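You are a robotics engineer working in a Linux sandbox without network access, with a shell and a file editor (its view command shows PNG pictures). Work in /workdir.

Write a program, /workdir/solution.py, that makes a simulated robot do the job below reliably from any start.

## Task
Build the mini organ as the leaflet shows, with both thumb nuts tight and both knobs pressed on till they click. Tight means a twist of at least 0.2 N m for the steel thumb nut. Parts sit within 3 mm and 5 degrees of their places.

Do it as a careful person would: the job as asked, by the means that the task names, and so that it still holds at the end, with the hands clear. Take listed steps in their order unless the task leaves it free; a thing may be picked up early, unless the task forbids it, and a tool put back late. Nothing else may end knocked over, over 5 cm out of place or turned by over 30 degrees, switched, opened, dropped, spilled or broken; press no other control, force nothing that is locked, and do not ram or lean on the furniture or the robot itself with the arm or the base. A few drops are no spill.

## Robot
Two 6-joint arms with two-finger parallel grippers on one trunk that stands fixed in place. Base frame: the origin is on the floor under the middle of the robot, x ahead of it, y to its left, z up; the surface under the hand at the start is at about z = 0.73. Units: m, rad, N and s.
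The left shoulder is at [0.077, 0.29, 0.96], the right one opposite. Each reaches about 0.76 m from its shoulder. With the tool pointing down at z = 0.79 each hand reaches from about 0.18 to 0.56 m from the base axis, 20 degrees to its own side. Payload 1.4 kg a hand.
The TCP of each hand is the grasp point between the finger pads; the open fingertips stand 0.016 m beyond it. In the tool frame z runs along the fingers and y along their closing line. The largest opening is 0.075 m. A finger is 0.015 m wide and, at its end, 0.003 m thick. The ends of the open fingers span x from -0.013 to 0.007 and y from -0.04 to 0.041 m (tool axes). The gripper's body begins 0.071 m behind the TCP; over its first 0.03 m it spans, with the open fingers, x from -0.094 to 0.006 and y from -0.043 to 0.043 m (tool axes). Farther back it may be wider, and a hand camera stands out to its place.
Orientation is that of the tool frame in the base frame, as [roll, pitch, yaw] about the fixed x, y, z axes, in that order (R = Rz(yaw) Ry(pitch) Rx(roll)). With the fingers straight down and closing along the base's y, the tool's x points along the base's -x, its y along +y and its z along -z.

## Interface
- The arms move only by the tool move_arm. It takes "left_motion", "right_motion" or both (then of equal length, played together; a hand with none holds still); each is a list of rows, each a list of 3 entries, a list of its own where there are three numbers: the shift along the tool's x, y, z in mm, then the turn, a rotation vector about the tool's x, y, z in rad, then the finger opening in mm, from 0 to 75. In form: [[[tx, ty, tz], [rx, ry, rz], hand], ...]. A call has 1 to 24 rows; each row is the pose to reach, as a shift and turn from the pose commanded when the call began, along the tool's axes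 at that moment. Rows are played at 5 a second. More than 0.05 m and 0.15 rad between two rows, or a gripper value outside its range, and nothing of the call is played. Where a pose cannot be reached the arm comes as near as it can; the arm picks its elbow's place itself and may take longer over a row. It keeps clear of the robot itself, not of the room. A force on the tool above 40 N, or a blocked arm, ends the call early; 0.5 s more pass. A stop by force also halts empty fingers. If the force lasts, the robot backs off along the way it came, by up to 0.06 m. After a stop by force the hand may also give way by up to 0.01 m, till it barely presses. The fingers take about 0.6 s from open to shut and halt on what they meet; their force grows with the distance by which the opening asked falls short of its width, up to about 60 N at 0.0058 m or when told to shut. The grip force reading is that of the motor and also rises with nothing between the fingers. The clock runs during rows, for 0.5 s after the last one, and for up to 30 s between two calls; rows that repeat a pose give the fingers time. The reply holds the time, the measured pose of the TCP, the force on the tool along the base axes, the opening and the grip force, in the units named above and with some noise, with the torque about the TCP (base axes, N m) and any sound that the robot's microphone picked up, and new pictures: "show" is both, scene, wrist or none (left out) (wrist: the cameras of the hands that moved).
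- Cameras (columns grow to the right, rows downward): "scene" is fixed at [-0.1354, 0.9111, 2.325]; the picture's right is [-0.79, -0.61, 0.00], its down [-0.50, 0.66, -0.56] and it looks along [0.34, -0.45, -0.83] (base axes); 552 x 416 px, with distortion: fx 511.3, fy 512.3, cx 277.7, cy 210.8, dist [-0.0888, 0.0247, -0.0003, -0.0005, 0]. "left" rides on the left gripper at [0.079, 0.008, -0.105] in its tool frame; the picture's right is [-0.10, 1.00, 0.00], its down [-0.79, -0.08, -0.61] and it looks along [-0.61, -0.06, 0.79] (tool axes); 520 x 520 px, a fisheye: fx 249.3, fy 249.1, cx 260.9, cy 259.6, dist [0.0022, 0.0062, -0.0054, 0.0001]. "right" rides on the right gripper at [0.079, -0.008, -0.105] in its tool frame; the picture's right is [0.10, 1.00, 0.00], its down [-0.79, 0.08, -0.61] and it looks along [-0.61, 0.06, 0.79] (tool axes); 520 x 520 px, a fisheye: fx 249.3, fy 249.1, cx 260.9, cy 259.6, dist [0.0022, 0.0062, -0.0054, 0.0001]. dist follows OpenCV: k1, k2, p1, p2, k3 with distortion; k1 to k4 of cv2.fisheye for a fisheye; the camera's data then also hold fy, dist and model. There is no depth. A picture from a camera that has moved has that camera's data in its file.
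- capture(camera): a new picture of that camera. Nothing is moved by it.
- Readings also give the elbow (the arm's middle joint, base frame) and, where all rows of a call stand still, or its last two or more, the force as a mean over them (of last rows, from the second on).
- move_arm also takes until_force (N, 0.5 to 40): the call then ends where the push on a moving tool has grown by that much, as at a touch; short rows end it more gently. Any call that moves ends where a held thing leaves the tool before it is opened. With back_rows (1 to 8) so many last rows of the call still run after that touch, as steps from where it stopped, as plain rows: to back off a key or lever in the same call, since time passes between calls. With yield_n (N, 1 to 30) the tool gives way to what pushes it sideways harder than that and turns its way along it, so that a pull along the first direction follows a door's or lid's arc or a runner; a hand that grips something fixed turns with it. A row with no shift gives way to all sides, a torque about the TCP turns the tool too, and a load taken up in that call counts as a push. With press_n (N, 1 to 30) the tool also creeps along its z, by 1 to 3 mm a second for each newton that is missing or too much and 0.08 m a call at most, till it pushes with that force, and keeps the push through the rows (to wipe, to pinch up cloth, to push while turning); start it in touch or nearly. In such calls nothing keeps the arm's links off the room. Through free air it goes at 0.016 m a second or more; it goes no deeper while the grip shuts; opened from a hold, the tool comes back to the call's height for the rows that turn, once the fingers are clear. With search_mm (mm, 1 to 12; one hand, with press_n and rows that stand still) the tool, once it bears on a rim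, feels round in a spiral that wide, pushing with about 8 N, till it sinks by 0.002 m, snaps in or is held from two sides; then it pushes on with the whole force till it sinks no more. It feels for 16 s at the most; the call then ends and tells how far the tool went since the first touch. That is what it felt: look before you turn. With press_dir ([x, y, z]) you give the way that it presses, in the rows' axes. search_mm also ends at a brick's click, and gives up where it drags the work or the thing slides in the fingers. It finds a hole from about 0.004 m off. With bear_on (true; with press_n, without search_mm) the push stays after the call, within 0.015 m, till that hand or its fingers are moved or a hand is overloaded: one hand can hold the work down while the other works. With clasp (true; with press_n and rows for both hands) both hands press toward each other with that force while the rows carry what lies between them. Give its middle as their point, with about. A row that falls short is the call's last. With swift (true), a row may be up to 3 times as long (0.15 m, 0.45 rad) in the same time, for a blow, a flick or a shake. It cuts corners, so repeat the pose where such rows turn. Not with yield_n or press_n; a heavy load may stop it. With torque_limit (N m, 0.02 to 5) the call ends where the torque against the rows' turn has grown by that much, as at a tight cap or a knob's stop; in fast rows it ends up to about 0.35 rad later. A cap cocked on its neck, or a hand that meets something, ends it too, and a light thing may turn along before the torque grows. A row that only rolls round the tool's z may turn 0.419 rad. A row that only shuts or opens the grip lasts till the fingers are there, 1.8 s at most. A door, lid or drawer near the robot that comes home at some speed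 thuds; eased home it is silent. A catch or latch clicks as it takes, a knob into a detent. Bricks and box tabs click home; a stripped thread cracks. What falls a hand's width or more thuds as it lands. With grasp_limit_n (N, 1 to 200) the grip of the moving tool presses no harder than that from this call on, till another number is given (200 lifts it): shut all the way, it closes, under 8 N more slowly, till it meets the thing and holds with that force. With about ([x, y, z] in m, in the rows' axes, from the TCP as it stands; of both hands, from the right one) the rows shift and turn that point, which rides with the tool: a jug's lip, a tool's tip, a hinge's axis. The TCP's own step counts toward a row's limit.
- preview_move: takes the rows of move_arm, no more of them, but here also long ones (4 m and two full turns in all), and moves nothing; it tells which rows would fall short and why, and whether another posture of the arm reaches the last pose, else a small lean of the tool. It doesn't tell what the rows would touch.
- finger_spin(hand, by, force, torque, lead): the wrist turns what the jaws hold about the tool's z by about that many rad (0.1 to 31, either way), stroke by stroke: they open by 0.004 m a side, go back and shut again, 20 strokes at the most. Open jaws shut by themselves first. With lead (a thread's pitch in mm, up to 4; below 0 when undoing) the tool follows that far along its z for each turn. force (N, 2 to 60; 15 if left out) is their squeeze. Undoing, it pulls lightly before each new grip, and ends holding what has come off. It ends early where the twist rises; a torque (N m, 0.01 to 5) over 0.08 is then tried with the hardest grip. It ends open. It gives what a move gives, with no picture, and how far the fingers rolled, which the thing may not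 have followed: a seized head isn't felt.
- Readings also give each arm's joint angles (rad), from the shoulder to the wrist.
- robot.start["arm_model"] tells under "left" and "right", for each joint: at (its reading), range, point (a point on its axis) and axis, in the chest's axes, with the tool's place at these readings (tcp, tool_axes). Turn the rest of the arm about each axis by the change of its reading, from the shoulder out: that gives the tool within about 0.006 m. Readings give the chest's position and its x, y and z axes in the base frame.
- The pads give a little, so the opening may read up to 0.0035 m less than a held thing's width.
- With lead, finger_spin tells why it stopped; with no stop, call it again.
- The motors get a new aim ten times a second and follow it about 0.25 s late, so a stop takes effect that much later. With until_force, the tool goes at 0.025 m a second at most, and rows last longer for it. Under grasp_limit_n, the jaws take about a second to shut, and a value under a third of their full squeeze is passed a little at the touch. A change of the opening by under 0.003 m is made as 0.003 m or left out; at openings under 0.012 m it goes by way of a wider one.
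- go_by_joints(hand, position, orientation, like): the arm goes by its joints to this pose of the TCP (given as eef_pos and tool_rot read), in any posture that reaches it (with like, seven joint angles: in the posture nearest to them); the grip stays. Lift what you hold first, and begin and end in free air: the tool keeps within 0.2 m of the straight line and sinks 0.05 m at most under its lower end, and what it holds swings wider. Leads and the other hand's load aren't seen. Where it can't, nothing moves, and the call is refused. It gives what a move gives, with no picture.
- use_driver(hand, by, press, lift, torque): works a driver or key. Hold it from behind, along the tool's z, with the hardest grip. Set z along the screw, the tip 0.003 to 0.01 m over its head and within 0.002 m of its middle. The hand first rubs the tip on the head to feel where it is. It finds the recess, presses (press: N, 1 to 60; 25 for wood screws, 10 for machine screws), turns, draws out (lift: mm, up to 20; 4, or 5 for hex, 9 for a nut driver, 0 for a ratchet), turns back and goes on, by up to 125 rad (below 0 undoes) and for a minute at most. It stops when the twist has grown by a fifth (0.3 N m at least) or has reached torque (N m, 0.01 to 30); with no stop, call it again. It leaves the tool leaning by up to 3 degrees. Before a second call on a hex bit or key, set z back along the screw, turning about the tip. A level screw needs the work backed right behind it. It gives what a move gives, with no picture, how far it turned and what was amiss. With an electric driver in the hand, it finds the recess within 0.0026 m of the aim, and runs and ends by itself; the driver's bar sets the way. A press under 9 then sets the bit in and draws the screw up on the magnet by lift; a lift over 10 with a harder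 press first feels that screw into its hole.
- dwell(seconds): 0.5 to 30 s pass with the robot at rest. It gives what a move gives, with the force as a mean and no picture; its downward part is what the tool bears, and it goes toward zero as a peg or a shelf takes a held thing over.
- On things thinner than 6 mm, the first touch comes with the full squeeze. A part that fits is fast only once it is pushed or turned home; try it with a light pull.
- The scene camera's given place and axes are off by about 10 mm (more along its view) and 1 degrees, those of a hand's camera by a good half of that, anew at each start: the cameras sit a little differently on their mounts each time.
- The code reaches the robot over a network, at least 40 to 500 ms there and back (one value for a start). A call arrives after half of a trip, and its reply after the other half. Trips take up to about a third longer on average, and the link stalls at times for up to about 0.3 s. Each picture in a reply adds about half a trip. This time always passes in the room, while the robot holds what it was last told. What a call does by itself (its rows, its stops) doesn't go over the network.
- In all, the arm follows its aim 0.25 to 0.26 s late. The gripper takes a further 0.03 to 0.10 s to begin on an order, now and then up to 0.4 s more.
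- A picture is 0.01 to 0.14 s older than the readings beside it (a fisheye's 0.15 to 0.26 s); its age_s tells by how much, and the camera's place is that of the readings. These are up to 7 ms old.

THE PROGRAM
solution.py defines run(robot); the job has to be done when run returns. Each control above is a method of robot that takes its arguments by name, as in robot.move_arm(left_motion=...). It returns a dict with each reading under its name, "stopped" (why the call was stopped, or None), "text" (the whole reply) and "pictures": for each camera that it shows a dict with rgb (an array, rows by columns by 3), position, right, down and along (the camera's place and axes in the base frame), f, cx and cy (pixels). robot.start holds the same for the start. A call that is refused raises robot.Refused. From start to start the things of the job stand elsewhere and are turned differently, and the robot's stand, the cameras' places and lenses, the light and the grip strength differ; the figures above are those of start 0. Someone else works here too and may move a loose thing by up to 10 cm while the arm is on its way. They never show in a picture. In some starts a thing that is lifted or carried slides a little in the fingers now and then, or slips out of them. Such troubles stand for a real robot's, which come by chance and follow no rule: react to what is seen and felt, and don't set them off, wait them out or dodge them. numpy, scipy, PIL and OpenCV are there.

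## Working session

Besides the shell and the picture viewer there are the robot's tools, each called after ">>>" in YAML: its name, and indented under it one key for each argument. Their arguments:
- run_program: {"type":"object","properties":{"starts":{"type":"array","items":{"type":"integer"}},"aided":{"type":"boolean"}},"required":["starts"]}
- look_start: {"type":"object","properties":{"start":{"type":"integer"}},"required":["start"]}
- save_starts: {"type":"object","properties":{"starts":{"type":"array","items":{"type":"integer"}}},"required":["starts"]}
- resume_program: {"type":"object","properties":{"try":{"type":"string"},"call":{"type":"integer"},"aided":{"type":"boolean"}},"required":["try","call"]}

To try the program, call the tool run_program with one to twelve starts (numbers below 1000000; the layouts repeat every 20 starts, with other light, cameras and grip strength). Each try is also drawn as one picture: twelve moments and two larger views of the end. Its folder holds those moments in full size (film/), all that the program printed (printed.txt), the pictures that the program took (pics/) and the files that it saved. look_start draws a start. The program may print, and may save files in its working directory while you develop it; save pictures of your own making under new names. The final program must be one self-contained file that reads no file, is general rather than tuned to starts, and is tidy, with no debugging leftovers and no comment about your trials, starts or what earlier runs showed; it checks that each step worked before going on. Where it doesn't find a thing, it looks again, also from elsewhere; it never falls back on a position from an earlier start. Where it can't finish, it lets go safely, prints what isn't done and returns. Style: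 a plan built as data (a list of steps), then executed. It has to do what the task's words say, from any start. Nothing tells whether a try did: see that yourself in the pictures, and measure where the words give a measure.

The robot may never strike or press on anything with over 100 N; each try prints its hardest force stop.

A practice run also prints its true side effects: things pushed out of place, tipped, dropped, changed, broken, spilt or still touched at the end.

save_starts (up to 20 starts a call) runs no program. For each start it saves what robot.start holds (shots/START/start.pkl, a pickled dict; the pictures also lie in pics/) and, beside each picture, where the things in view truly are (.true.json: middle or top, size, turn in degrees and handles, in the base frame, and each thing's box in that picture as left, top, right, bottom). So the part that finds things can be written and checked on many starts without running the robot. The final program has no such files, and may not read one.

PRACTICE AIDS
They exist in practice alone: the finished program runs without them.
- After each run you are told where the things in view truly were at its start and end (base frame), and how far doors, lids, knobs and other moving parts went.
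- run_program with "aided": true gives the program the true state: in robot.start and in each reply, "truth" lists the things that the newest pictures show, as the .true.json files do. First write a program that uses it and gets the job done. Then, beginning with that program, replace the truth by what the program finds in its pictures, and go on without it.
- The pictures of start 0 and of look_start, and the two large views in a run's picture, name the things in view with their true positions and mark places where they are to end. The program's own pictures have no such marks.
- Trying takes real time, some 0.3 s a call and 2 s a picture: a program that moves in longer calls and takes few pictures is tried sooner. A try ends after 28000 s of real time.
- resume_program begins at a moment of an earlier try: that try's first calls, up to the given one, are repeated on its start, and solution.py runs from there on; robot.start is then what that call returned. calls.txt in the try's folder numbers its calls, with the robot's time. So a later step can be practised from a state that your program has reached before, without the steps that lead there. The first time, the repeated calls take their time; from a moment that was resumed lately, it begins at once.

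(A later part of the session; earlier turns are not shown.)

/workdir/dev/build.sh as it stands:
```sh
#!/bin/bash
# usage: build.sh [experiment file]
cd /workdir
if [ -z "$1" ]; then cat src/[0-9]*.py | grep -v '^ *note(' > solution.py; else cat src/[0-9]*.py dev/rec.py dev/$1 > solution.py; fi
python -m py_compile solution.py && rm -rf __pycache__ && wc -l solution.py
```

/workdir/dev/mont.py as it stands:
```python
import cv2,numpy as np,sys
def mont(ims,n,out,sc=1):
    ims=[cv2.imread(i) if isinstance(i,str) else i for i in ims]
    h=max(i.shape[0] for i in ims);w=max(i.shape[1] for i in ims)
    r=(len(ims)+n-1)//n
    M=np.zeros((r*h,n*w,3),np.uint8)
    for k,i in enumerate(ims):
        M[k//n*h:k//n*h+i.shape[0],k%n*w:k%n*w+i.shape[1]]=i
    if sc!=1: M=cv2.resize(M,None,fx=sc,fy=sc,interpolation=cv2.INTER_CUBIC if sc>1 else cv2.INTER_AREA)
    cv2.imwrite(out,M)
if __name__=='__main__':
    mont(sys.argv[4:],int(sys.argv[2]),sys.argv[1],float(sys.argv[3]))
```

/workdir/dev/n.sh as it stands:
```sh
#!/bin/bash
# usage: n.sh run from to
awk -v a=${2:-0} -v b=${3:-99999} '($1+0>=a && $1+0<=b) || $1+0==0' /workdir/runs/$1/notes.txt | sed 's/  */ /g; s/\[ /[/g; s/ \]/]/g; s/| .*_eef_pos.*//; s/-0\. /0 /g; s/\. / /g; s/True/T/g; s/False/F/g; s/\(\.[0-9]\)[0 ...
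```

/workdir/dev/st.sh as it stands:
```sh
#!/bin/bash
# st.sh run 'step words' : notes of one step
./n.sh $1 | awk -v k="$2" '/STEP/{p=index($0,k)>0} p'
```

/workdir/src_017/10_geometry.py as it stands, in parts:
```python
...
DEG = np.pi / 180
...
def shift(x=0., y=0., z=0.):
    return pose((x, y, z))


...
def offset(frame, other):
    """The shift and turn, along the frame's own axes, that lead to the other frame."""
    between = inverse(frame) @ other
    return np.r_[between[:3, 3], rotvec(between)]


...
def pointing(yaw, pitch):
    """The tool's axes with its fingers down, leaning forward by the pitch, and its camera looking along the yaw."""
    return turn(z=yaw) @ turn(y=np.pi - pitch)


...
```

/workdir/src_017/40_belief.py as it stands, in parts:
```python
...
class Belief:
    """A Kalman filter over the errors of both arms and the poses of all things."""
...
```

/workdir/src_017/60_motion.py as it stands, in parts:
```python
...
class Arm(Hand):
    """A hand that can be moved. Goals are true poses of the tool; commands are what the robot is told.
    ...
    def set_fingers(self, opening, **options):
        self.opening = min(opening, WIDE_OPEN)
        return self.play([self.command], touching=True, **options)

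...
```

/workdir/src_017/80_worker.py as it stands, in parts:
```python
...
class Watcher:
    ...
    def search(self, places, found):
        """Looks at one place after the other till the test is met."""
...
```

```bash
cd /workdir/dev; W=125 ./n.sh 017_start83 530 625 | grep -v -E "search|verify" | cut -c1-125; echo; W=125 ./n.sh 017_start88 540 670 | grep -v -E "search|verify|pick knob on its side T"
```

```text
 0 0 STEP find the parts
530 1639 carry TF [-0.2 -0.3 0.7 0.1 -0.1 -0.1] at [-20.4 -1.9 35.6 0.2 0.1 0.1]
531 1642 carry TF [-0.3 -0.2 1.2 0.2 -0.5 -0.1] at [0.6 -0.7 14.6 -0.4 -1 0.]
532 1644 carry FF [-0.3 -0.2 1.2 0.2 -0.5 -0.1] at [0.6 0.2 1.8 0 -0.2 -0.4]
533 1647 SOUND heard: snap
533 1647 pushed [-0.6, 0.1, 15.3] snap
536 1653 STEP press the right knob on
536 1653 PLAN ('knob on its side', [507.0, -222.0], 'right', 'cost 3.3', [0.0, 2.0, 6.0], 'pitch 30', [504.0, -224.0])
539 1669 pick knob on its side T moved [-0.1 0 0 0 0 0.] miss [-1.5 1.9 -1.4]
540 1672 pick knob on its side T moved [-0.1 0 0.1 0 0 -0.] miss [1 2.4 1.5]
542 1676 shut [-0.4 0 0.6 -0.1 0 -0.] gap 20.5 of 21.5 58.4
545 1688 carry FF [0 0.7 -0.4 0 0 0.]
549 1696 things + ['knob upside down'] - ['knob']
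549 1696 PLAN ('knob upside down', [503.0, -226.0], 'right', 'cost 4.5', [-1.0, -1.0, 6.0], 'pitch 30', [504.0, -224.0])
551 1708 pick knob upside down T moved [-0.4 0.1 0 0 0 -15.8] miss [-3 -0.3 0.7]
551 1708 PICK FAILED knob upside down
552 1710 PLAN ('knob upside down', [503.0, -226.0], 'right', 'cost 5.7', [-1.0, 0.0, 6.0], 'pitch 30', [504.0, -224.0])
554 1719 pick knob upside down T moved [-0.3 0 0.1 0 0 -1.5] miss [0.4 3.5 0.2]
556 1723 pick knob upside down T moved [-0.3 0 0.2 0 0 3.3] miss [0.1 1 -2.7]
558 1727 shut [-0.4 -0.2 -0.2 -0.1 -0.1 0.1] gap 20.4 of 21.5 58.0
561 1736 carry FF [-0.2 0.1 0.3 0 0.1 -0.]
565 1745 PLAN ('knob on its side', [504.0, -224.0], 'right', 'cost 8.3', [0.0, 0.0, 6.0], 'pitch 0', [504.0, -224.0])
566 1752 pick knob on its side T moved [-0.2 -0.4 -0.1 0 0 -0.4] miss [-1.7 0.1 0.4]
567 1755 pick knob on its side T moved [-0.4 -0.6 -0.2 0 0 -0.3] miss [0.7 0.9 1.]
569 1759 shut [0.1 -1 -0.2 -0.2 -0.1 -0.] gap 20.4 of 21.5 58.2
573 1773 carry FF [0 -0.1 0.2 0.1 0 0.]
576 1779 PLAN ('knob on its side', [502.0, -223.0], 'right', 'cost 3.3', [-0.0, 2.0, 6.0], 'pitch -28', [504.0, -224.0])
579 1792 pick knob on its side T moved [0 0.5 -0.1 0 0 -0.] miss [1 -0.3 1.]
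580 1795 things + ['knob on its side'] - ['knob on its side']
580 1795 pick knob on its side F moved [0.1 0.8 -0.1 0 0 -0.1] miss [-1.5 -0.1 -2.]
580 1795 PICK FAILED knob on its side
581 1798 PLAN ('knob on its side', [502.0, -222.0], 'right', 'cost 8.3', [-0.0, 0.0, 6.0], 'pitch 0', [480.0, -200.0])
583 1808 pick knob on its side T moved [-0.1 0.3 0 0 0 0.] miss [0.7 1.4 3.3]
584 1810 pick knob on its side T moved [-0.1 0.3 0 0 0 0.1] miss [-0.4 0.7 1.]
586 1814 shut [-1.2 -0.2 -3.8 -0.3 -0.2 -0.2] gap 16.4 of 15.8 58.0
587 1819 carry FF [-1.2 0 3.8 0 0.2 0.]
590 1826 PLAN ('knob on its side', [481.0, -198.0], 'right', 'cost 6.5', [0.0, 2.0, 6.0], 'pitch 30', [408.0, -248.0])
591 1833 pick knob on its side T moved [0.1 0 -0.1 0 0 -0.6] miss [-0.3 2.2 0.7]
593 1837 pick knob on its side T moved [0.1 -0.1 -0.1 0.1 0 -1.1] miss [0 0.3 -0.6]
595 1841 shut [-0.1 -0.5 0.8 0.1 -0.1 0.3] gap 25.9 of 21.5 58.3
596 1842 PICK FAILED knob on its side
597 1845 PLAN ('knob on its side', [480.0, -198.0], 'right', 'cost 9.6', [-0.0, 0.0, 6.0], 'pitch 0', [480.0, -200.0])
598 1852 things + ['knob on its side'] - ['knob on its side']
598 1852 pick knob on its side F moved [0.1 0.8 0 0 0 0.1] miss [0.7 1.9 1.3]
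598 1852 PICK FAILED knob on its side
599 1855 PLAN ('knob on its side', [480.0, -199.0], 'right', 'cost 3.3', [-0.0, 2.0, 6.0], 'pitch -28', [480.0, -224.0])
601 1863 pick knob on its side T moved [0 0.1 0 0 0 -0.1] miss [-0.2 -0.7 -1.]
602 1866 things + ['knob on its side'] - ['knob on its side']
602 1866 pick knob on its side F moved [-0.1 0.2 0 0 0 -0.2] miss [-1.5 0.9 -2.5]
602 1866 PICK FAILED knob on its side
603 1869 PLAN ('knob on its side', [480.0, -199.0], 'right', 'cost 6.5', [0.0, 2.0, 6.0], 'pitch 30', [480.0, -224.0])
604 1876 pick knob on its side T moved [0.1 0 -0.1 0 0 -0.] miss [-2.3 2.4 2.1]
606 1880 pick knob on its side T moved [0.1 -0.1 -0.2 0.1 0 -0.1] miss [1.9 -0.5 0.6]
608 1884 shut [0.7 -2.1 0.5 0.3 0.1 -0.1] gap 25.9 of 21.5 58.7
609 1885 PICK FAILED knob on its side
610 1888 STUCK the knob could not be taken up
610 1888 PLAN ('knob on its side', [480.0, -199.0], 'right', 'cost 9.6', [-0.0, 0.0, 6.0], 'pitch 0', [480.0, -200.0])
611 1895 pick knob on its side T moved [1.4 1.3 0 0 0 -0.5] miss [0.7 3 3.8]
612 1898 things + ['knob on its side'] - ['knob on its side']
612 1898 pick knob on its side F moved [1.7 1.4 0 0 0 -0.5] miss [-2.7 1.8 -2.4]
612 1898 PICK FAILED knob on its side
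613 1901 PLAN ('knob on its side', [477.0, -200.0], 'right', 'cost 3.3', [-0.0, 2.0, 6.0], 'pitch -28', [480.0, -224.0])
615 1910 pick knob on its side T moved [0.3 0.2 -0.1 0 0 0.1] miss [0.3 -2.2 0.5]
616 1913 pick knob on its side T moved [0.4 0.3 -0.1 0 0 0.1] miss [-0.3 1.3 0.3]
618 1916 shut [0.5 -0.8 -0.7 0.1 -0.2 -0.2] gap 20.6 of 21.5 58.5
620 1926 carry FF [0 0.1 0.8 -0.2 0 0.]
624 1934 PLAN ('knob', [478.0, -224.0], 'right', 'cost 0.0', [0.0, 0.0, 4.0], 'pitch 0', F)
625 1940 pick knob T moved [0.1 0.2 0.1 0 0 -1.] miss [-0.5 -1 0.2]

 0 0 STEP find the parts
540 1552 shut [1.5 -0.1 -0.3 0.1 0 0.1] gap 20.4 of 21.5 55.5
543 1561 carry FF [0 -1.5 -0.5 0 0 -0.]
547 1569 things + ['knob on its side'] - ['knob on its side']
547 1569 PLAN ('knob on its side', [336.0, 284.0], 'left', 'cost 3.3', [-0.0, 2.0, 6.0], 'pitch -28', [336.0, 304.0])
551 1580 shut [0.5 -2 -1.6 0.5 0.1 -0.] gap 20.6 of 21.5 55.7
553 1587 carry FF [0 -0.3 1.7 0.1 0 -0.]
557 1595 things + ['knob upside down'] - ['knob']
557 1595 PLAN ('knob upside down', [336.0, 301.0], 'left', 'cost 4.5', [-0.0, 1.0, 6.0], 'pitch 30', [336.0, 280.0])
559 1606 pick knob upside down T moved [-0.8 1.3 0.2 0 0 5.6] miss [-0.7 3.1 0.1]
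560 1608 pick knob upside down T moved [-0.7 1.5 0.3 0 0 5.1] miss [0.6 -0.1 -1.9]
562 1611 shut [-0.1 -1 0.1 -0.2 0 0.1] gap 20.5 of 21.5 55.8
565 1622 carry FF [-0.1 0.1 0 0 0 0.]
569 1630 things + ['knob on its side'] - ['knob on its side']
569 1630 PLAN ('knob on its side', [335.0, 283.0], 'left', 'cost 3.3', [-0.0, 2.0, 6.0], 'pitch -28', [336.0, 304.0])
573 1642 shut [1.2 0.4 0 0 0.2 -0.1] gap 20.4 of 21.5 55.9
575 1650 carry FF [0 1 0.6 0.2 0 0.]
579 1658 things + ['knob upside down'] - ['knob']
579 1658 PLAN ('knob upside down', [333.0, 302.0], 'left', 'cost 4.5', [-1.0, -0.0, 6.0], 'pitch 30', [336.0, 280.0])
581 1666 pick knob upside down T moved [-0.1 -0.1 0 0 0 -12.7] miss [0.2 3.5 0.8]
581 1666 PICK FAILED knob upside down
582 1668 PLAN ('knob upside down', [333.0, 302.0], 'left', 'cost 5.6', [-1.0, 0.0, 6.0], 'pitch -28', [336.0, 280.0])
584 1678 pick knob upside down T moved [0 -0.1 0 0 0 -12.8] miss [-0.4 -0.5 0.2]
584 1678 PICK FAILED knob upside down
585 1680 PLAN ('knob upside down', [333.0, 302.0], 'left', 'cost 6.9', [-0.0, 1.0, 6.0], 'pitch -28', [336.0, 280.0])
586 1688 pick knob upside down T moved [0 0.1 0 0 0 -2.2] miss [0.3 0.9 -1.9]
587 1690 pick knob upside down T moved [0.1 0.1 0 0 0 -2.4] miss [-2 0 1.7]
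589 1694 shut [1 -0.4 -2 0.1 0 0.2] gap 20.8 of 21.5 55.7
591 1704 carry FF [0 0 2.3 0 0 -0.]
595 1711 PLAN ('knob on its side', [338.0, 282.0], 'left', 'cost 3.4', [-0.0, 1.0, 6.0], 'pitch -15', [336.0, 328.0])
597 1720 things + ['knob on its side'] - ['knob on its side']
597 1720 pick knob on its side F moved [0 -0.2 0 -0.1 0 0.1] miss [-1.5 2.4 -0.2]
597 1720 PICK FAILED knob on its side
598 1724 PLAN ('knob on its side', [338.0, 283.0], 'left', 'cost 3.3', [-0.0, 2.0, 6.0], 'pitch -28', [336.0, 304.0])
604 1742 shut [0.9 -0.2 -0.6 -0.1 0 0.1] gap 20.4 of 21.5 55.9
606 1749 carry FF [0 0.5 0.9 0 0 -0.]
610 1757 things + ['knob upside down'] - ['knob']
610 1757 PLAN ('knob upside down', [334.0, 303.0], 'left', 'cost 4.5', [-1.0, -0.0, 6.0], 'pitch 30', [336.0, 280.0])
612 1765 pick knob upside down T moved [-0.2 0.3 0.2 0 0 -2.6] miss [-2.6 4.9 0.5]
613 1768 pick knob upside down T moved [-0.3 0.2 0.3 0 0 -1.6] miss [0.4 0.3 -3.1]
615 1771 shut [0.9 -0.2 -0.9 -0.1 0.2 -0.1] gap 20.4 of 21.5 55.8
617 1781 carry FF [1.3 0 0.4 0 -0.2 0.]
621 1789 STUCK the knob could not be taken up
621 1789 PLAN ('knob on its side', [336.0, 283.0], 'left', 'cost 3.4', [-0.0, 1.0, 6.0], 'pitch -15', [336.0, 304.0])
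625 1805 things + ['knob on its side'] - ['knob on its side']
625 1805 pick knob on its side F moved [0 -0.2 0 -0.1 0 1.] miss [0.1 1.8 -0.]
625 1805 PICK FAILED knob on its side
626 1808 PLAN ('knob on its side', [336.0, 283.0], 'left', 'cost 3.3', [-0.0, 2.0, 6.0], 'pitch -28', [336.0, 304.0])
632 1826 shut [-0.2 -1.2 -2.1 0.1 -0.3 0.2] gap 20.6 of 21.5 56.3
634 1834 carry FF [0 -1.2 1.8 -0.3 0 0.]
638 1841 things + ['knob upside down'] - ['knob']
638 1841 PLAN ('knob upside down', [334.0, 303.0], 'left', 'cost 4.5', [-1.0, 0.0, 6.0], 'pitch 30', [336.0, 280.0])
640 1852 pick knob upside down T moved [-0.1 -0.1 0 0 0 1.4] miss [1.2 1.9 -0.5]
641 1854 pick knob upside down T moved [-0.2 -0.1 0.1 0 0 -0.2] miss [-1.8 0.2 -2.3]
643 1857 shut [0.1 1.3 -0.3 0 0.2 0.6] gap 20.5 of 21.5 56.3
647 1870 carry FF [0.2 -0.1 0.2 -0.1 -0.2 -0.]
651 1877 PLAN ('knob on its side', [335.0, 281.0], 'left', 'cost 3.4', [-0.0, 1.0, 6.0], 'pitch -15', [336.0, 304.0])
654 1890 things + ['knob on its side'] - ['knob on its side']
654 1890 pick knob on its side F moved [0.1 -0.4 0 -0.1 0 -0.5] miss [-1 -0.9 -2.2]
654 1890 PICK FAILED knob on its side
655 1893 PLAN ('knob on its side', [335.0, 282.0], 'left', 'cost 3.3', [-0.0, 2.0, 6.0], 'pitch -28', [336.0, 304.0])
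659 1908 things + ['knob on its side'] - ['knob on its side']
659 1908 pick knob on its side F moved [-0.1 0.4 -0.1 0 0 -0.2] miss [-2.1 -0.9 -0.1]
659 1908 PICK FAILED knob on its side
660 1911 PLAN ('knob on its side', [335.0, 282.0], 'left', 'cost 3.4', [-0.0, 1.0, 6.0], 'pitch -15', [336.0, 304.0])
666 1929 shut [-0.9 1.3 -1.2 -0.2 -0.1 -0.2] gap 20.6 of 21.5 56.2
669 1938 carry FF [0 -1.2 1 -0.1 0 0.]
```

```bash
cd /workdir/dev; python t40.py 017.88 336 285 545,669 "knob on its side,knob,knob upside down"
```

```text
547 e0.74 p0.89 c0.86 h0.50 s3.0 yaw -176 scores 1.69 1.30 1.28 pale 0.90
548 e0.82 p0.89 c0.88 h0.50 s3.8 yaw 179 scores 1.78 1.27 1.39 pale 0.90
549 e0.81 p0.87 c0.90 h0.50 s4.2 yaw -179 scores 1.77 1.20 1.17 pale 0.89
553 e0.04 p0.00 c1.00 h0.50 s0.4 yaw 74 scores 0.61 0.60 0.55 pale 0.00
557 e0.71 p0.89 c0.97 h0.50 s3.4 yaw -2 scores 1.72 1.61 1.94 pale 0.00
559 e0.71 p0.88 c0.97 h0.50 s3.9 yaw -151 scores 1.71 1.61 1.91 pale 0.53
560 e0.52 p0.78 c0.90 h0.50 s3.8 yaw -140 scores 1.44 1.56 1.86 pale 0.62
565 e0.59 p0.85 c0.49 h0.50 s4.7 yaw -3 scores 1.34 1.10 1.22 pale 0.00
569 e0.78 p0.89 c0.88 h0.50 s3.2 yaw 178 scores 1.74 1.32 1.28 pale 0.90
570 e0.77 p0.83 c0.88 h0.50 s1.6 yaw 176 scores 1.70 1.35 1.36 pale 0.83
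571 e0.79 p0.86 c0.90 h0.50 s4.1 yaw 178 scores 1.74 1.24 1.21 pale 0.87
575 e0.04 p0.00 c1.00 h0.50 s0.4 yaw -109 scores 0.61 0.61 0.53 pale 0.00
579 e0.62 p0.88 c0.97 h0.50 s3.6 yaw -32 scores 1.62 1.59 1.92 pale 0.00
581 e0.71 p0.88 c0.95 h0.50 s4.3 yaw -115 scores 1.71 1.65 1.97 pale 0.07
584 e0.49 p0.77 c0.86 h0.50 s3.5 yaw -179 scores 1.38 1.67 2.00 pale 0.00
587 e0.54 p0.71 c0.85 h0.50 s4.7 yaw 32 scores 1.39 1.74 2.07 pale 0.00
591 e0.06 p0.00 c1.00 h0.50 s0.6 yaw 77 scores 0.64 0.61 0.53 pale 0.00
595 e0.67 p0.86 c0.95 h1.00 s1.7 yaw -1 scores 1.72 1.45 1.45 pale 0.23
596 e0.63 p0.86 c0.92 h0.50 s1.2 yaw 3 scores 1.60 1.25 1.16 pale 0.90
597 e0.57 p0.77 c0.97 h0.50 s2.3 yaw 179 scores 1.52 1.17 1.12 pale 0.85
601 e0.82 p0.82 c0.87 h0.50 s2.0 yaw -177 scores 1.74 1.39 1.37 pale 0.86
602 e0.83 p0.86 c0.91 h0.50 s3.1 yaw -179 scores 1.79 1.27 1.16 pale 0.90
606 e0.04 p0.00 c1.00 h0.50 s0.6 yaw -74 scores 0.62 0.62 0.54 pale 0.00
610 e0.60 p0.90 c0.98 h0.50 s4.3 yaw -27 scores 1.62 1.58 1.93 pale 0.00
```

View /workdir/dev/v/a.png

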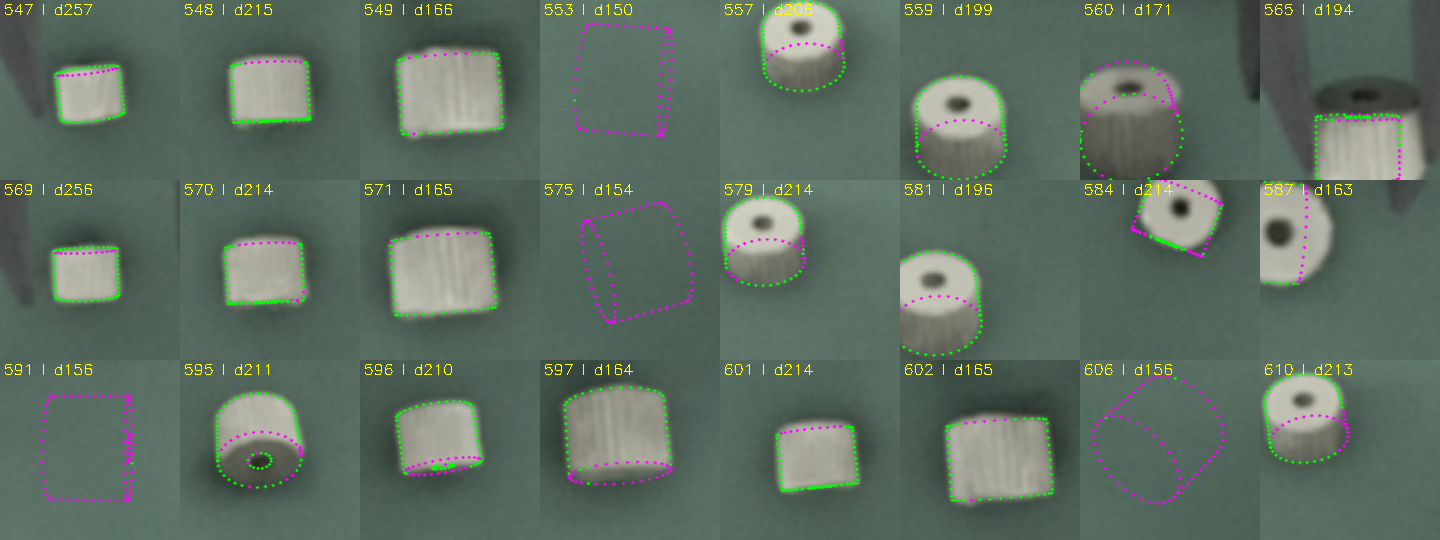

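```bash
cd /workdir/dev; python v.py -s 1.3 -n 4 -c 40,340,110,410 017.83:591,593,598,606 >/dev/null; W=125 ./st.sh 017_start81 "black key" | grep -v -E "search|verify|T moved|carry|SEATED" | head -70
```

```text
199 574 STEP put black key 1 on its pins
199 574 PLAN ('black key', [272.0, -83.0], 'left', 'cost 3.0', [0.0, 0.0, 18.0], 'pitch -10', F)
203 595 shut [0 0.5 -0.6 0.2 -0.2 0.1] gap 9.7 of 10.3 49.9
203 595 DROP black key [274.1 -75.5 826.1]
208 606 STUCK the black key has slipped out of the fingers
211 617 things + ['black key on its right side'] - []
214 628 PLAN ('black key', [282.0, -237.0], 'right', 'cost 3.6', [0.0, 0.0, 18.0], 'pitch -10', [384.0, -128.0])
218 650 shut [0.2 0.7 -0.7 -0.1 0 -0.] gap 9.7 of 10.3 50.1
224 665 PLAN ('black key', [384.0, -129.0], 'left', 'cost 0.9', [0.0, 0.0, 19.0], 'pitch 20', F)
231 691 shut [2.6 0.2 0.8 0.3 0.3 -0.] gap 9.7 of 10.3 50.4
238 708 STEP put black key 2 on its pins
238 708 PLAN ('black key', [245.0, -143.0], 'right', 'cost 3.6', [0.0, 0.0, 19.0], 'pitch -20', [360.0, -152.0])
243 730 shut [-0.5 0.7 -0.6 0.3 -0.3 -0.2] gap 9.7 of 10.3 50.0
248 744 PLAN ('black key', [360.0, -151.0], 'right', 'cost 1.2', [0.0, 0.0, 19.0], 'pitch 20', F)
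252 754 shut [-0.3 0.5 -0.8 0.2 -0.1 -0.3] gap 9.7 of 10.3 49.6
260 773 STEP put black key 3 on its pins
260 773 PLAN ('black key', [245.0, -191.0], 'right', 'cost 2.8', [0.0, 0.0, 19.0], 'pitch -20', [312.0, -176.0])
264 790 shut [-1.7 0.5 -0.7 -0.1 -0.6 -0.1] gap 9.7 of 10.3 50.3
268 801 PLAN ('black key', [311.0, -177.0], 'right', 'cost 0.3', [0.0, 0.0, 18.0], 'pitch 10', F)
272 811 shut [-1.2 -0.2 -0.5 0.1 -0.2 0.] gap 9.7 of 10.3 49.9
281 832 STEP put black key 4 on its pins
281 832 PLAN ('black key', [219.0, -333.0], 'right', 'cost 2.7', [0.0, 0.0, 19.0], 'pitch -20', [264.0, -224.0])
286 847 shut [-0.6 -0.2 -1.1 0.1 -0.4 0.2] gap 9.7 of 10.3 50.1
291 863 PLAN ('black key', [262.0, -224.0], 'right', 'cost 0.0', [0.0, 0.0, 18.0], 'pitch 5', F)
295 874 shut [-0.2 -0.2 -0.6 0 0.1 -0.5] gap 9.7 of 10.3 49.9
302 891 STEP put black key 5 on its pins
302 891 PLAN ('black key on its right side', [280.0, -102.0], 'right', 'cost 4.3', [-13.0, -13.0, 5.0], 'pitch 44', [288.0, -
308 908 shut [-0.4 0.9 0.1 0.1 0.2 0.1] gap 0.0 of 67.0 37.2
309 909 PICK FAILED black key on its right side
310 912 PLAN ('black key on its right side', [280.0, -102.0], 'right', 'cost 8.3', [-13.0, -13.0, 5.0], 'pitch 44', [288.0, -
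311 916 things + [] - ['black key on its right side']
311 916 pick black key on its right side F moved [0 0 0 0 0 -0.] miss [0.1 -0.3 -1.4]
311 916 PICK FAILED black key on its right side
313 925 things + ['black key on its right side'] - []
316 939 PLAN ('black key on its right side', [291.0, -83.0], 'left', 'cost 12.0', [-13.0, -14.0, 5.0], 'pitch 15', [360.0, 25
323 964 shut [-1.5 -0.2 1.3 0 0 0.6] gap 68.6 of 67.0 50.1
328 978 PLAN ('black key on its right side', [360.0, 257.0], 'left', 'cost 9.3', [-13.0, -13.0, 5.0], 'pitch 0', [360.0, 256.
333 992 shut [-0.5 1 -0.4 -0.1 -0.1 -0.1] gap 68.0 of 67.0 49.8
334 995 STOP move_arm stopped in row 7 (left hand): the held thing left the tool; the commanded pose is now the measured one 
334 995 STUCK the black key has slipped out of the fingers
337 1003 things + ['black key on its right side', 'nut'] - []
338 1007 things + [] - ['nut']
339 1011 PLAN ('black key on its right side', [373.0, 287.0], 'left', 'cost 4.4', [-13.0, -13.0, 5.0], 'pitch 44', [384.0, 28
344 1027 shut [1.3 0 -0.1 0 0.1 0.3] gap 0.0 of 67.0 39.0
345 1028 PICK FAILED black key on its right side
346 1031 PLAN ('black key on its right side', [373.0, 287.0], 'left', 'cost 8.5', [-13.0, -13.0, 5.0], 'pitch 44', [384.0, 28
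347 1036 things + [] - ['black key on its right side']
347 1036 pick black key on its right side F moved [0 0 0 0 0 -0.] miss [0.9 0.8 0.7]
347 1036 PICK FAILED black key on its right side
349 1042 things + ['black key on its right side'] - []
351 1048 PLAN ('black key on its right side', [392.0, 282.0], 'left', 'cost 4.2', [-13.0, -13.0, 5.0], 'pitch 44', [384.0, 28
357 1066 shut [2.3 -2.9 -0.6 0.2 0.2 -0.1] gap 0.0 of 67.0 34.2
358 1068 PICK FAILED black key on its right side
359 1071 PLAN ('black key on its right side', [392.0, 282.0], 'left', 'cost 7.8', [-13.0, -13.0, 5.0], 'pitch -37', [384.0, 2
362 1084 things + [] - ['black key on its right side']
362 1084 pick black key on its right side F moved [0 0 0 0 0 -0.] miss [0 -0.6 0.9]
362 1084 PICK FAILED black key on its right side
365 1095 things + ['black key on its right side'] - []
367 1102 things + ['nut'] - []
367 1102 PLAN ('black key on its right side', [410.0, 257.0], 'left', 'cost 4.3', [-13.0, -13.0, 5.0], 'pitch -37', [408.0, 2
373 1120 shut [0.5 -0.3 0.8 0 -0.2 0.3] gap 0.0 of 67.0 38.6
374 1122 PICK FAILED black key on its right side
375 1124 PLAN ('black key on its right side', [410.0, 257.0], 'left', 'cost 7.8', [-13.0, -13.0, 5.0], 'pitch -28', [408.0, 2
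376 1130 things + [] - ['black key on its right side']
376 1130 pick black key on its right side F moved [0 0 0 0 0 -0.] miss [0.3 1.2 -0.3]
376 1130 PICK FAILED black key on its right side
378 1137 things + ['black key on its right side'] - []
380 1144 PLAN ('black key on its right side', [408.0, 242.0], 'left', 'cost 4.4', [-13.0, -13.0, 5.0], 'pitch -37', [408.0, 2
385 1160 shut [1.7 -3.8 1.9 0.7 0.1 0.1] gap 0.0 of 67.0 34.1
386 1161 PICK FAILED black key on its right side
```

View /workdir/dev/v/a.png

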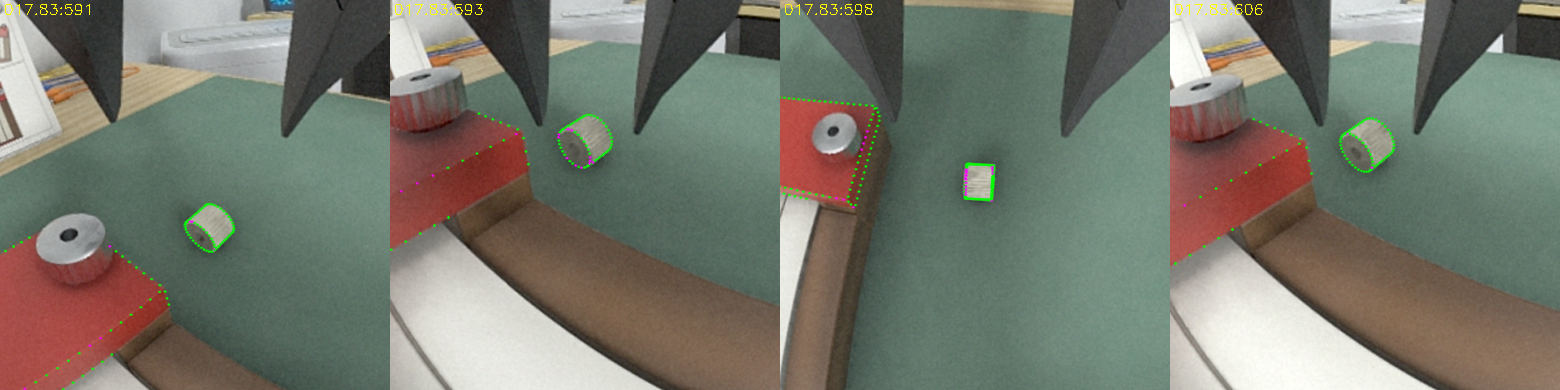

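```bash
cd /workdir/dev; for r in ../runs/01[4-7]_start*; do awk -v r=$(basename $r) '/PLAN/{p=index($0,"black key on its")>0; if(p){match($0,/pitch -?[0-9]+/); pi=substr($0,RSTART,RLENGTH); match($0,/cost [0-9.]+/); c=substr($0,RSTART,RLENGTH); s=index($0,"left side")?"L":"R"}} p&&/shut|slipped|things/{sub(/^ +/,"");gsub(/ +/," ");print r,s,pi,c,substr($0,1,95)}' $r/notes.txt; done | grep -v things | cut -c1-130
```

```text
017_start81 R pitch 44 cost 4.3 308 908 shut [-0.4 0.9 0.1 0.1 0.2 0.1] gap 0.0 of 67.0 37.2
017_start81 R pitch 15 cost 12.0 323 964 shut [-1.5 -0.2 1.3 0. 0. 0.6] gap 68.6 of 67.0 50.1
017_start81 R pitch 0 cost 9.3 333 992 shut [-0.5 1. -0.4 -0.1 -0.1 -0.1] gap 68.0 of 67.0 49.8
017_start81 R pitch 0 cost 9.3 334 995 STUCK the black key has slipped out of the fingers
017_start81 R pitch 44 cost 4.4 344 1027 shut [ 1.3 -0. -0.1 -0. 0.1 0.3] gap 0.0 of 67.0 39.0
017_start81 R pitch 44 cost 4.2 357 1066 shut [ 2.3 -2.9 -0.6 0.2 0.2 -0.1] gap 0.0 of 67.0 34.2
017_start81 R pitch -37 cost 4.3 373 1120 shut [ 0.5 -0.3 0.8 -0. -0.2 0.3] gap 0.0 of 67.0 38.6
017_start81 R pitch -37 cost 4.4 385 1160 shut [ 1.7 -3.8 1.9 0.7 0.1 0.1] gap 0.0 of 67.0 34.1
017_start81 R pitch -28 cost 7.7 401 1209 shut [-0.4 -0.5 -0.1 -0.1 -0.1 0.3] gap 67.5 of 67.0 50.0
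017_start82 L pitch 44 cost 8.1 288 864 shut [ 1. -0.2 -0.6 -0.1 0. 0.3] gap 26.0 of 67.0 53.4
017_start82 L pitch 15 cost 12.8 300 907 shut [-1.1 -0. -1.3 0.2 -0.2 0.4] gap 68.3 of 67.0 52.5
017_start82 L pitch 44 cost 4.2 312 942 shut [-4.1 -9.2 3. 1. -1.1 -2.2] gap 0.0 of 67.0 36.5
017_start82 L pitch -28 cost 4.4 325 986 shut [-0.1 -0.9 0.3 0.2 -0. -0. ] gap 67.7 of 67.0 53.4
017_start83 R pitch 44 cost 4.3 277 838 shut [ 0.2 -0.6 0. -0.2 0.2 0. ] gap 0.0 of 67.0 44.6
017_start83 R pitch 44 cost 4.3 290 884 shut [ 1.3 -0.8 0.2 -0.3 -0.2 -0.2] gap 0.0 of 67.0 38.7
017_start83 R pitch 44 cost 4.2 302 926 shut [ 2. -1.6 0.4 0.3 0.6 -0.2] gap 0.0 of 67.0 43.5
017_start83 R pitch -28 cost 4.4 315 971 shut [ 0.9 -0.7 0.5 0. -0.3 0.4] gap 67.3 of 67.0 58.4
017_start91 R pitch 44 cost 4.3 292 818 shut [ 1.2 2.3 -0.6 -0.5 0.3 -0.1] gap 0.0 of 67.0 43.1
017_start91 R pitch 44 cost 4.3 306 858 shut [-2.4 1.4 3. -0.2 -0.2 -0.2] gap 0.0 of 67.0 41.4
017_start91 R pitch 0 cost 11.9 317 893 shut [-0.3 -0.2 -0.7 0.2 0.1 0.3] gap 68.0 of 67.0 56.7
017_start91 R pitch 0 cost 11.9 321 907 STUCK the black key has slipped out of the fingers
017_start91 R pitch -37 cost 4.4 332 940 shut [ 0. -0.7 -0.2 0. -0.1 0.3] gap 0.0 of 67.0 39.0
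017_start91 R pitch -37 cost 4.4 342 969 shut [-1.1 -0.7 -1. -0.1 -0.4 0.1] gap 67.3 of 67.0 56.2
017_start92 L pitch 44 cost 4.3 396 1482 shut [ 1.8 -0.3 -1.8 -0. 0. -0.2] gap 0.0 of 67.0 42.2
017_start92 L pitch 44 cost 12.3 405 1511 shut [ 1.9 -1.1 -0.2 -0.1 0. -0.2] gap 0.0 of 67.0 42.9
017_start92 L pitch 44 cost 4.2 419 1561 shut [ 1.6 1.9 -0. -0.4 0.6 -0.3] gap 0.0 of 67.0 42.0
017_start92 L pitch 44 cost 4.2 432 1606 shut [-1. -0.6 1.1 0. 0.1 -0.5] gap 0.0 of 67.0 42.7
017_start92 L pitch 0 cost 9.4 444 1648 shut [-0.2 -0.5 -2.3 0.1 -0.2 -0.2] gap 68.2 of 67.0 55.2
017_start92 L pitch 44 cost 4.2 457 1689 shut [-0.3 0.6 0.6 -0.2 0.1 -0.6] gap 0.0 of 67.0 42.2
017_start92 L pitch -28 cost 4.4 470 1736 shut [ 1.3 -0.5 0. -0. -0.1 -0.2] gap 67.4 of 67.0 55.2
017_start93 L pitch 30 cost 11.5 264 758 shut [-0.7 0.4 0.4 0.1 0. -0.1] gap 68.5 of 67.0 56.1
017_start93 L pitch 0 cost 9.3 274 787 shut [ 0.5 -0.3 -0. -0.1 0.2 0.1] gap 67.5 of 67.0 56.3
017_start93 L pitch 44 cost 4.2 288 828 shut [-0.2 1.4 1.1 -0.3 0.1 -0.1] gap 0.0 of 67.0 39.0
017_start93 L pitch -28 cost 4.4 302 874 shut [-0.1 -0. 1.1 0.1 -0.1 -0.1] gap 67.2 of 67.0 55.6
017_start95 R pitch 44 cost 4.3 303 851 shut [-0.5 -0.1 1.4 -0. 0.1 -0.1] gap 0.0 of 67.0 45.9
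017_start95 R pitch 44 cost 9.4 315 891 shut [ 0.6 1. 0.3 -0. 0. 0.3] gap 0.0 of 67.0 42.5
017_start95 R pitch -37 cost 10.9 347 1009 shut [-1.2 -0.9 0.7 -0.2 -0.2 0.1] gap 67.2 of 67.0 60.2
```

```bash
cd /workdir/dev; for s in 82 83 98; do W=135 ./st.sh 017_start$s "put the cover" | grep -v -E "search|verify|T moved" | head -42; done | cut -c1-120
```

```text
346 1045 STEP put the cover on
346 1045 PLAN None
347 1051 PLAN None
347 1051 RAKE [460.4 -267.4]
347 1051 PLAN ('knob', [463.0, -408.0], 'right', 'cost 2.7', [0.0, 0.0, 4.0], 'pitch 0', [360.0, -176.0])
351 1067 shut [-0.2 0.1 -1.1 0 -0.2 0.1] gap 20.8 of 21.5 53.3
353 1074 carry TT [-0.1 -0.6 1.4 0 -0.2 -0.]
361 1100 things + [] - ['cover']
362 1104 things + ['cover'] - []
363 1108 things + ['cover'] - ['cover']
363 1108 PLAN ('cover', [576.0, -269.0], 'right', 'cost 5.0', [0.0, 0.0, 9.0], 'pitch 45', F)
368 1124 shut [-0.8 0.3 0.6 -0.1 0.1 -0.3] gap 57.1 of 58.5 51.0
369 1129 carry TF [0.2 1.9 0.2 -0.2 -1.8 -1.1] at [-3.3 -1.7 48 -0.6 -1.3 -1.2]
370 1132 carry TF [0.1 2.1 0.3 -0.2 -2.1 -1.2] at [-1.4 -1.2 24.6 -0.6 0 -0.1]
371 1133 carry TF [0.1 2.4 0.4 -0.2 -2.3 -1.2] at [0.2 -0.6 24.5 -0.2 -0.3 -0.]
372 1135 carry TF [0.1 2.5 0.4 -0.2 -2.4 -1.2] at [4.3 1.3 23.7 0.8 -1 -0.]
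372 1135 RUB cover [4.3 1.2 25.1 4.3 1.3 22.3]
374 1143 carry TF [0.1 2.6 0.3 -0.2 -2.3 -1.1] at [6.4 3.6 23.7 0.9 -1.3 0.3]
374 1143 NOT ON cover [5.9 3.6 25.4 6.9 3.6 22.1]
376 1146 carry TF [0.1 2.4 0.4 -0.2 -2.5 -1.1] at [0 0 27.6 0 -0.1 0.1]
377 1148 carry TF [0.1 3 0.3 -0.3 -2.2 -1.1] at [3.1 2.7 23.5 0.5 -1 -0.]
377 1148 RUB cover [3.1 2.7 24.5 3.1 2.7 22.5]
379 1156 carry TF [0.2 3.4 0.3 -0.3 -2 -1.1] at [5.8 3 23.8 0.9 -1 0.1]
379 1156 NOT ON cover [5.6 3 25.5 6 3 22.1]
381 1160 carry TF [0.2 3.3 0.3 -0.3 -2 -1.1] at [-2.4 -1.8 24.8 0.1 0.2 -0.1]
382 1162 carry TF [0.2 3.7 0.3 -0.3 -2.3 -1.1] at [-1.5 2.2 27.8 0.1 -0.2 0.1]
383 1164 carry TF [0.1 4 0.4 -0.4 -2.5 -1.1] at [-1.5 1.9 27 -0.1 -0.3 0.]
384 1166 carry TF [0 4.3 0.5 -0.4 -3.1 -1.1] at [2.8 4.5 24.1 0.6 -2.1 0.1]
384 1166 RUB cover [2.5 4.5 25.2 3 4.5 22.9]
386 1173 carry TF [-0.1 4.2 0.5 -0.4 -3.2 -1.] at [5.6 5.1 24.2 1 -1.9 0.1]
386 1173 NOT ON cover [5.5 5.1 26 5.8 5.1 22.4]
388 1177 carry TF [-0.1 3.7 0.6 -0.3 -3.6 -1.] at [2 -0.5 27.1 0.3 -0.6 -0.2]
389 1179 carry TF [-0.2 4.1 0.7 -0.4 -3.9 -1.] at [6.4 1.1 24.2 0.4 -1.3 -0.3]
389 1179 RUB cover [6.9 1.1 24.9 5.9 1.1 23.4]
391 1187 carry TF [-0.3 4.3 0.7 -0.4 -4 -1.] at [4.7 1.4 22.1 0.4 -0.4 -0.1]
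391 1187 NOT ON cover [4.8 1.4 22.8 4.5 1.4 21.4]
392 1189 STUCK the cover does not go on
394 1198 carry FT [-0.3 4.3 0.7 -0.4 -4 -1.] at [-0.4 -213.3 1.4 -0.2 0.8 -60.3]
397 1205 PLAN ('cover', [484.0, -224.0], 'right', 'cost 1.6', [0.0, 0.0, 8.0], 'pitch 30', F)
401 1216 shut [0.8 0.5 -0.3 -0.3 0 -0.3] gap 57.0 of 58.5 52.9
402 1221 carry TF [0.3 -0.7 0.4 -0.1 -0.6 0.4] at [-2 -3 46.7 -1 0.1 0.4]
403 1224 carry TF [0.4 -0.7 0.5 -0.1 -0.7 0.4] at [-1 -0.7 23.6 -0.2 0.1 -0.1]
334 1027 STEP put the cover on
334 1027 PLAN ('cover', [614.0, -305.0], 'right', 'cost 6.4', [0.0, 0.0, 6.0], 'pitch 45', F)
341 1046 shut [1 2.5 3.6 -0.2 0.3 -0.2] gap 56.9 of 58.5 58.2
342 1052 carry TF [-0.6 3 -2.9 0.1 -1.5 -0.8] at [-1.4 0.5 49.2 0 -1 -0.9]
343 1054 carry TF [-0.6 2.5 -2.9 0.1 -1.5 -0.8] at [1.2 0.1 28.2 -0.1 -0.4 0.]
344 1057 carry TF [-0.8 2.1 -2.8 0 -2 -0.8] at [-0.4 -0.9 25.2 -0.1 -0.2 -0.]
345 1059 carry TF [-0.8 2 -2.8 0 -2.1 -0.8] at [2.8 1.4 23.9 0.5 -1.1 -0.1]
345 1059 RUB cover [2.9 1.4 24.7 2.6 1.4 23.]
347 1066 carry TF [-0.9 2 -2.7 0 -2.2 -0.8] at [5.6 3.7 23.8 0.9 -1.3 0.6]
347 1066 NOT ON cover [4.5 3.6 25.4 6.6 3.7 22.2]
349 1071 carry TF [-1 1.7 -2.7 0 -2.5 -0.8] at [-1.5 -0.5 26.3 0 -0.1 0.1]
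350 1073 carry TF [-1.1 1.5 -2.7 0 -2.7 -0.8] at [-1.3 -1 26.8 -0.2 0 -0.]
351 1075 carry TF [-1.1 1.3 -2.7 0 -2.8 -0.8] at [-0.2 -1 26 0.1 0.1 -0.2]
352 1077 carry TF [-1.1 1.2 -2.7 -0.1 -2.8 -0.8] at [6 2 23.9 0.8 -1.3 -0.1]
352 1077 RUB cover [6.2 2 25.3 5.7 2 22.5]
354 1085 carry TF [-1.1 1.8 -2.7 -0.1 -2.8 -0.8] at [5 3.5 24 0.7 -1.1 0.4]
354 1085 NOT ON cover [4.4 3.5 25.4 5.7 3.5 22.7]
356 1089 carry TF [-1.1 2 -2.7 -0.1 -2.9 -0.8] at [-2 0.8 26.2 0 -0.1 -0.1]
357 1092 carry TF [-1.1 2.1 -2.7 -0.1 -2.6 -0.8] at [2 3.4 24.3 0.4 -1 0.3]
357 1092 RUB cover [1.4 3.4 25 2.6 3.4 23.6]
359 1099 carry TF [-1 2.2 -2.7 -0.1 -2.6 -0.8] at [5 6.5 24 1 -1.7 0.6]
359 1099 NOT ON cover [4 6.4 25.7 6.1 6.5 22.2]
361 1104 carry TF [-0.9 1.9 -2.8 -0.1 -2.3 -0.7] at [1.9 0.8 27.6 0.1 0 0.7]
362 1106 carry TF [-1 2 -2.8 -0.1 -2.4 -0.7] at [2.6 -0.4 26.2 0.1 0.1 0.]
363 1108 carry TF [-1.1 2 -2.7 -0.1 -2.6 -0.7] at [7.9 0.7 24 0.8 -1.7 -0.1]
363 1108 RUB cover [8.1 0.7 25.4 7.8 0.7 22.6]
365 1116 carry TF [-1 2.1 -2.7 -0.2 -2.6 -0.7] at [6.7 1 24 0.8 -1 -0.]
365 1116 NOT ON cover [6.7 1 25.4 6.7 1 22.5]
366 1118 STUCK the cover does not go on
368 1132 carry FF [-1 2.1 -2.7 -0.2 -2.6 -0.7] at [-16.9 -274.7 3 0.1 0.7 -134.5]
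371 1139 PLAN ('cover', [458.0, -299.0], 'right', 'cost 0.8', [0.0, 0.0, 3.0], 'pitch 10', F)
372 1144 things + ['knob on its side'] - ['knob on its side']
375 1152 shut [0.3 0.3 0.6 0 -0.1 -0.] gap 57.2 of 58.5 58.1
377 1161 carry TF [0 0.1 -0.7 0.1 -0.5 0.1] at [-1.3 0.6 48.5 -0.1 0 -0.]
378 1163 carry TF [0 0.1 -0.6 0.1 -0.5 0.1] at [-0.8 -0.2 26.4 -0.3 0 0.3]
379 1165 carry TF [0 0.1 -0.6 0.1 -0.6 0.1] at [-0.8 -1.2 22.6 -0.2 0.1 -0.1]
380 1167 carry TF [0 0.1 -0.6 0.1 -0.6 0.1] at [0.6 -0.8 25.8 -0.1 -0.1 -0.1]
381 1169 carry TF [0 0.1 -0.6 0.1 -0.6 0.1] at [0 -0.3 17.3 -0.1 -0.1 -0.1]
382 1171 carry TF [0 0.2 -1.5 0.4 -0.6 0.] at [0.1 -0.3 0.6 0.3 -0.1 -0.4]
384 1175 SEATED cover T [0 0 -0.1 0.4 -0.1 -0.1]
319 960 STEP put the cover on
319 960 PLAN ('cover', [612.0, -209.0], 'right', 'cost 6.8', [0.0, 0.0, 9.0], 'pitch 45', F)
325 977 shut [-1 2.4 0.9 -0.3 0 -0.1] gap 57.1 of 58.5 59.8
326 982 carry TF [-0.4 1.7 1.3 0.3 -1.5 -1.3] at [-1.3 -1.2 47.2 -0.6 -0.6 -1.4]
327 984 carry TF [-0.5 2.8 1.4 0.3 -1.7 -1.3] at [-0.4 1.7 26.7 -0.3 -0.3 -0.2]
328 986 carry TF [-0.5 2.8 1.4 0.3 -1.8 -1.3] at [0.6 0.2 24.7 -0.2 -0.2 0.1]
329 988 carry TF [-0.5 2.7 1.4 0.3 -1.7 -1.3] at [3.3 2.9 24.3 1 -0.6 0.2]
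329 988 RUB cover [3 2.9 26.1 3.6 3 22.5]
331 996 carry TF [-0.5 2.8 1.4 0.3 -1.9 -1.3] at [3.4 3.4 22.8 0.9 -0.7 0.2]
331 996 NOT ON cover [3 3.4 24.4 3.7 3.4 21.2]
333 1000 carry TF [-0.5 3 1.4 0.3 -1.8 -1.3] at [-1.5 0.7 26 0 0.2 0.1]
334 1002 carry TF [-0.5 2.8 1.4 0.3 -1.8 -1.2] at [-0.1 0.7 26.4 0.2 0 0.1]
335 1004 carry TF [-0.6 2.6 1.4 0.2 -1.9 -1.3] at [4.7 2.5 24.2 0.7 -1.3 -0.1]
335 1004 RUB cover [4.8 2.5 25.5 4.6 2.5 22.9]
337 1012 carry TF [-0.6 2.6 1.4 0.2 -2 -1.2] at [4.9 2.1 23.9 0.7 -1.1 0.3]
337 1012 NOT ON cover [4.4 2 25.3 5.4 2.1 22.6]
339 1016 carry TF [-0.6 2.7 1.4 0.3 -2.1 -1.2] at [-1 -0.8 27.2 -0.1 0.2 0.]
340 1018 carry TF [-0.6 2.7 1.4 0.2 -2 -1.2] at [-2.9 0.5 25.3 -0.1 0.4 -0.1]
341 1019 carry TF [-0.6 3 1.4 0.2 -2.1 -1.2] at [-3.3 0.3 25.1 -0.1 0.2 0.]
342 1022 carry TF [-0.6 3.3 1.4 0.2 -2.1 -1.2] at [3.4 4.1 23.8 0.8 -1.8 0.]
342 1022 RUB cover [3.3 4.1 25.2 3.5 4.1 22.4]
344 1029 carry TF [-0.6 3.2 1.4 0.2 -2.1 -1.2] at [4.5 4.6 24.3 1 -1.7 0.]
344 1029 NOT ON cover [4.4 4.6 26.1 4.6 4.7 22.5]
346 1033 carry TF [-0.6 3.4 1.4 0.2 -2.1 -1.1] at [3.8 -1.5 27.2 0.2 -0.2 0.3]
347 1035 carry TF [-0.6 2.9 1.4 0.2 -2.1 -1.1] at [2.5 -1.2 25 0.2 -0.1 0.1]
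348 1037 carry TF [-0.6 3.4 1.4 0.2 -1.9 -1.1] at [6.3 1.1 24.1 0.6 -0.8 -0.3]
348 1037 RUB cover [6.7 1.1 25.2 5.8 1.1 22.9]
350 1045 carry TF [-0.6 3.1 1.4 0.1 -2 -1.1] at [4.8 2.1 23.8 0.6 -0.9 -0.2]
350 1045 NOT ON cover [5.1 2.1 24.9 4.4 2.1 22.8]
351 1047 STUCK the cover does not go on
354 1059 carry FT [-0.6 3.1 1.4 0.1 -2 -1.1] at [8.2 -182.1 2.9 -0.5 0.7 -89.3]
357 1066 PLAN ('cover', [483.0, -178.0], 'right', 'cost 1.3', [0.0, 0.0, 4.0], 'pitch 20', F)
361 1078 shut [0.4 -0.3 0.4 -0.3 -0.1 -0.] gap 57.1 of 58.5 59.8
363 1085 carry TF [0.1 -0.6 -0.6 -0.1 -0.4 -0.] at [-1.1 -3.9 47.4 -0.8 0.2 -0.4]
364 1087 carry TF [0.1 -0.6 -0.6 -0.1 -0.4 -0.] at [0.3 -0.2 28.4 -0.1 -0.4 0.3]
365 1089 carry TF [0.1 -0.6 -0.6 -0.1 -0.4 -0.] at [-0.8 -0.2 14.8 0 0.3 0.]
366 1091 carry TF [0.1 -0.6 -0.6 -0.1 -0.3 0.] at [-0.2 -1 1.4 0 0.4 -0.]
368 1095 SEATED cover T [0 -0.1 0.1 0.5 -0.2 0.]
```

```bash
cd /workdir/dev; cat > t41.py <<'E'
import re,glob,sys,collections
S=collections.defaultdict(list)
for f in sorted(glob.glob('/workdir/runs/%s/notes.txt'%sys.argv[1])):
    cur=None
    for l in open(f):
        m=re.search(r"PLAN \('([^']*)'.*'pitch (-?\d+)', False",l)
        if m:
            k=m[1];k='white' if 'key' in k and 'black' not in k else k
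            cur=[0,0,False];key=(k,int(m[2]))
        elif 'PLAN' in l or 'STEP' in l: cur=None
        elif cur is not None:
            if ' at [' in l and not cur[2]: cur[2]=True;S[key].append(cur)
            cur[0]+='RUB' in l;cur[1]+='NOT ON' in l
for k in sorted(S): print(k,'n',len(S[k]),'rubbed',sum(c[0]>0 for c in S[k]),'not on',[c[1] for c in S[k] if c[1]])
E
python t41.py '01[67]*'
```

```text
('black key', -20) n 1 rubbed 0 not on []
('black key', 0) n 12 rubbed 3 not on []
('black key', 5) n 60 rubbed 8 not on []
('black key', 10) n 20 rubbed 5 not on []
('black key', 20) n 12 rubbed 3 not on []
('black key', 30) n 8 rubbed 3 not on []
('black key', 38) n 2 rubbed 0 not on []
('board', 20) n 12 rubbed 1 not on []
('board', 30) n 9 rubbed 0 not on []
('board', 38) n 3 rubbed 0 not on []
('cover', 5) n 7 rubbed 0 not on []
('cover', 10) n 2 rubbed 0 not on []
('cover', 20) n 8 rubbed 0 not on []
('cover', 30) n 4 rubbed 0 not on []
('cover', 45) n 3 rubbed 3 not on [4, 4, 4]
('knob', 0) n 37 rubbed 12 not on []
('knob', 20) n 1 rubbed 1 not on [1]
('nut', -10) n 3 rubbed 0 not on []
('nut', 0) n 41 rubbed 15 not on [4, 1, 4, 3, 1]
('nut', 20) n 2 rubbed 1 not on []
('strip', -20) n 2 rubbed 1 not on []
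('strip', -10) n 2 rubbed 1 not on []
('strip', 5) n 18 rubbed 8 not on [2]
('strip', 20) n 1 rubbed 1 not on [3]
('white', -20) n 9 rubbed 4 not on [4, 4, 4, 4]
('white', -10) n 16 rubbed 1 not on []
('white', 0) n 2 rubbed 0 not on []
('white', 5) n 126 rubbed 6 not on [1]
('white', 10) n 18 rubbed 2 not on [1]
('white', 20) n 23 rubbed 0 not on []
('white', 30) n 1 rubbed 0 not on []
('white', 38) n 1 rubbed 0 not on []
```

```bash
cd /workdir/dev; cat > x8.py <<'E'
def experiment(r):
    b=Belief();a=Arm(r,b,'left')
    for actual in (75.,25.):
        a.set_fingers(actual)
        for told in (75.,25.):
          for yaw,pitch,z in ((-90,0,755),(-90,-20,755)):
            Rm=pointing(yaw*DEG,pitch*DEG)
            T=[shift(300,40,880)@Rm]+[shift(x,40,z)@Rm for x in np.arange(240,185,-2.5)]
            d=r.r.preview_move(left_motion=[[o[:3].tolist(),o[3:].tolist(),told] for o in [offset(a.command,t) for t in T]])
            print(actual,told,yaw,pitch,d['text'][:260].replace('\n',' | '))
E
./build.sh x8.py
```

```text
2429 solution.py
```

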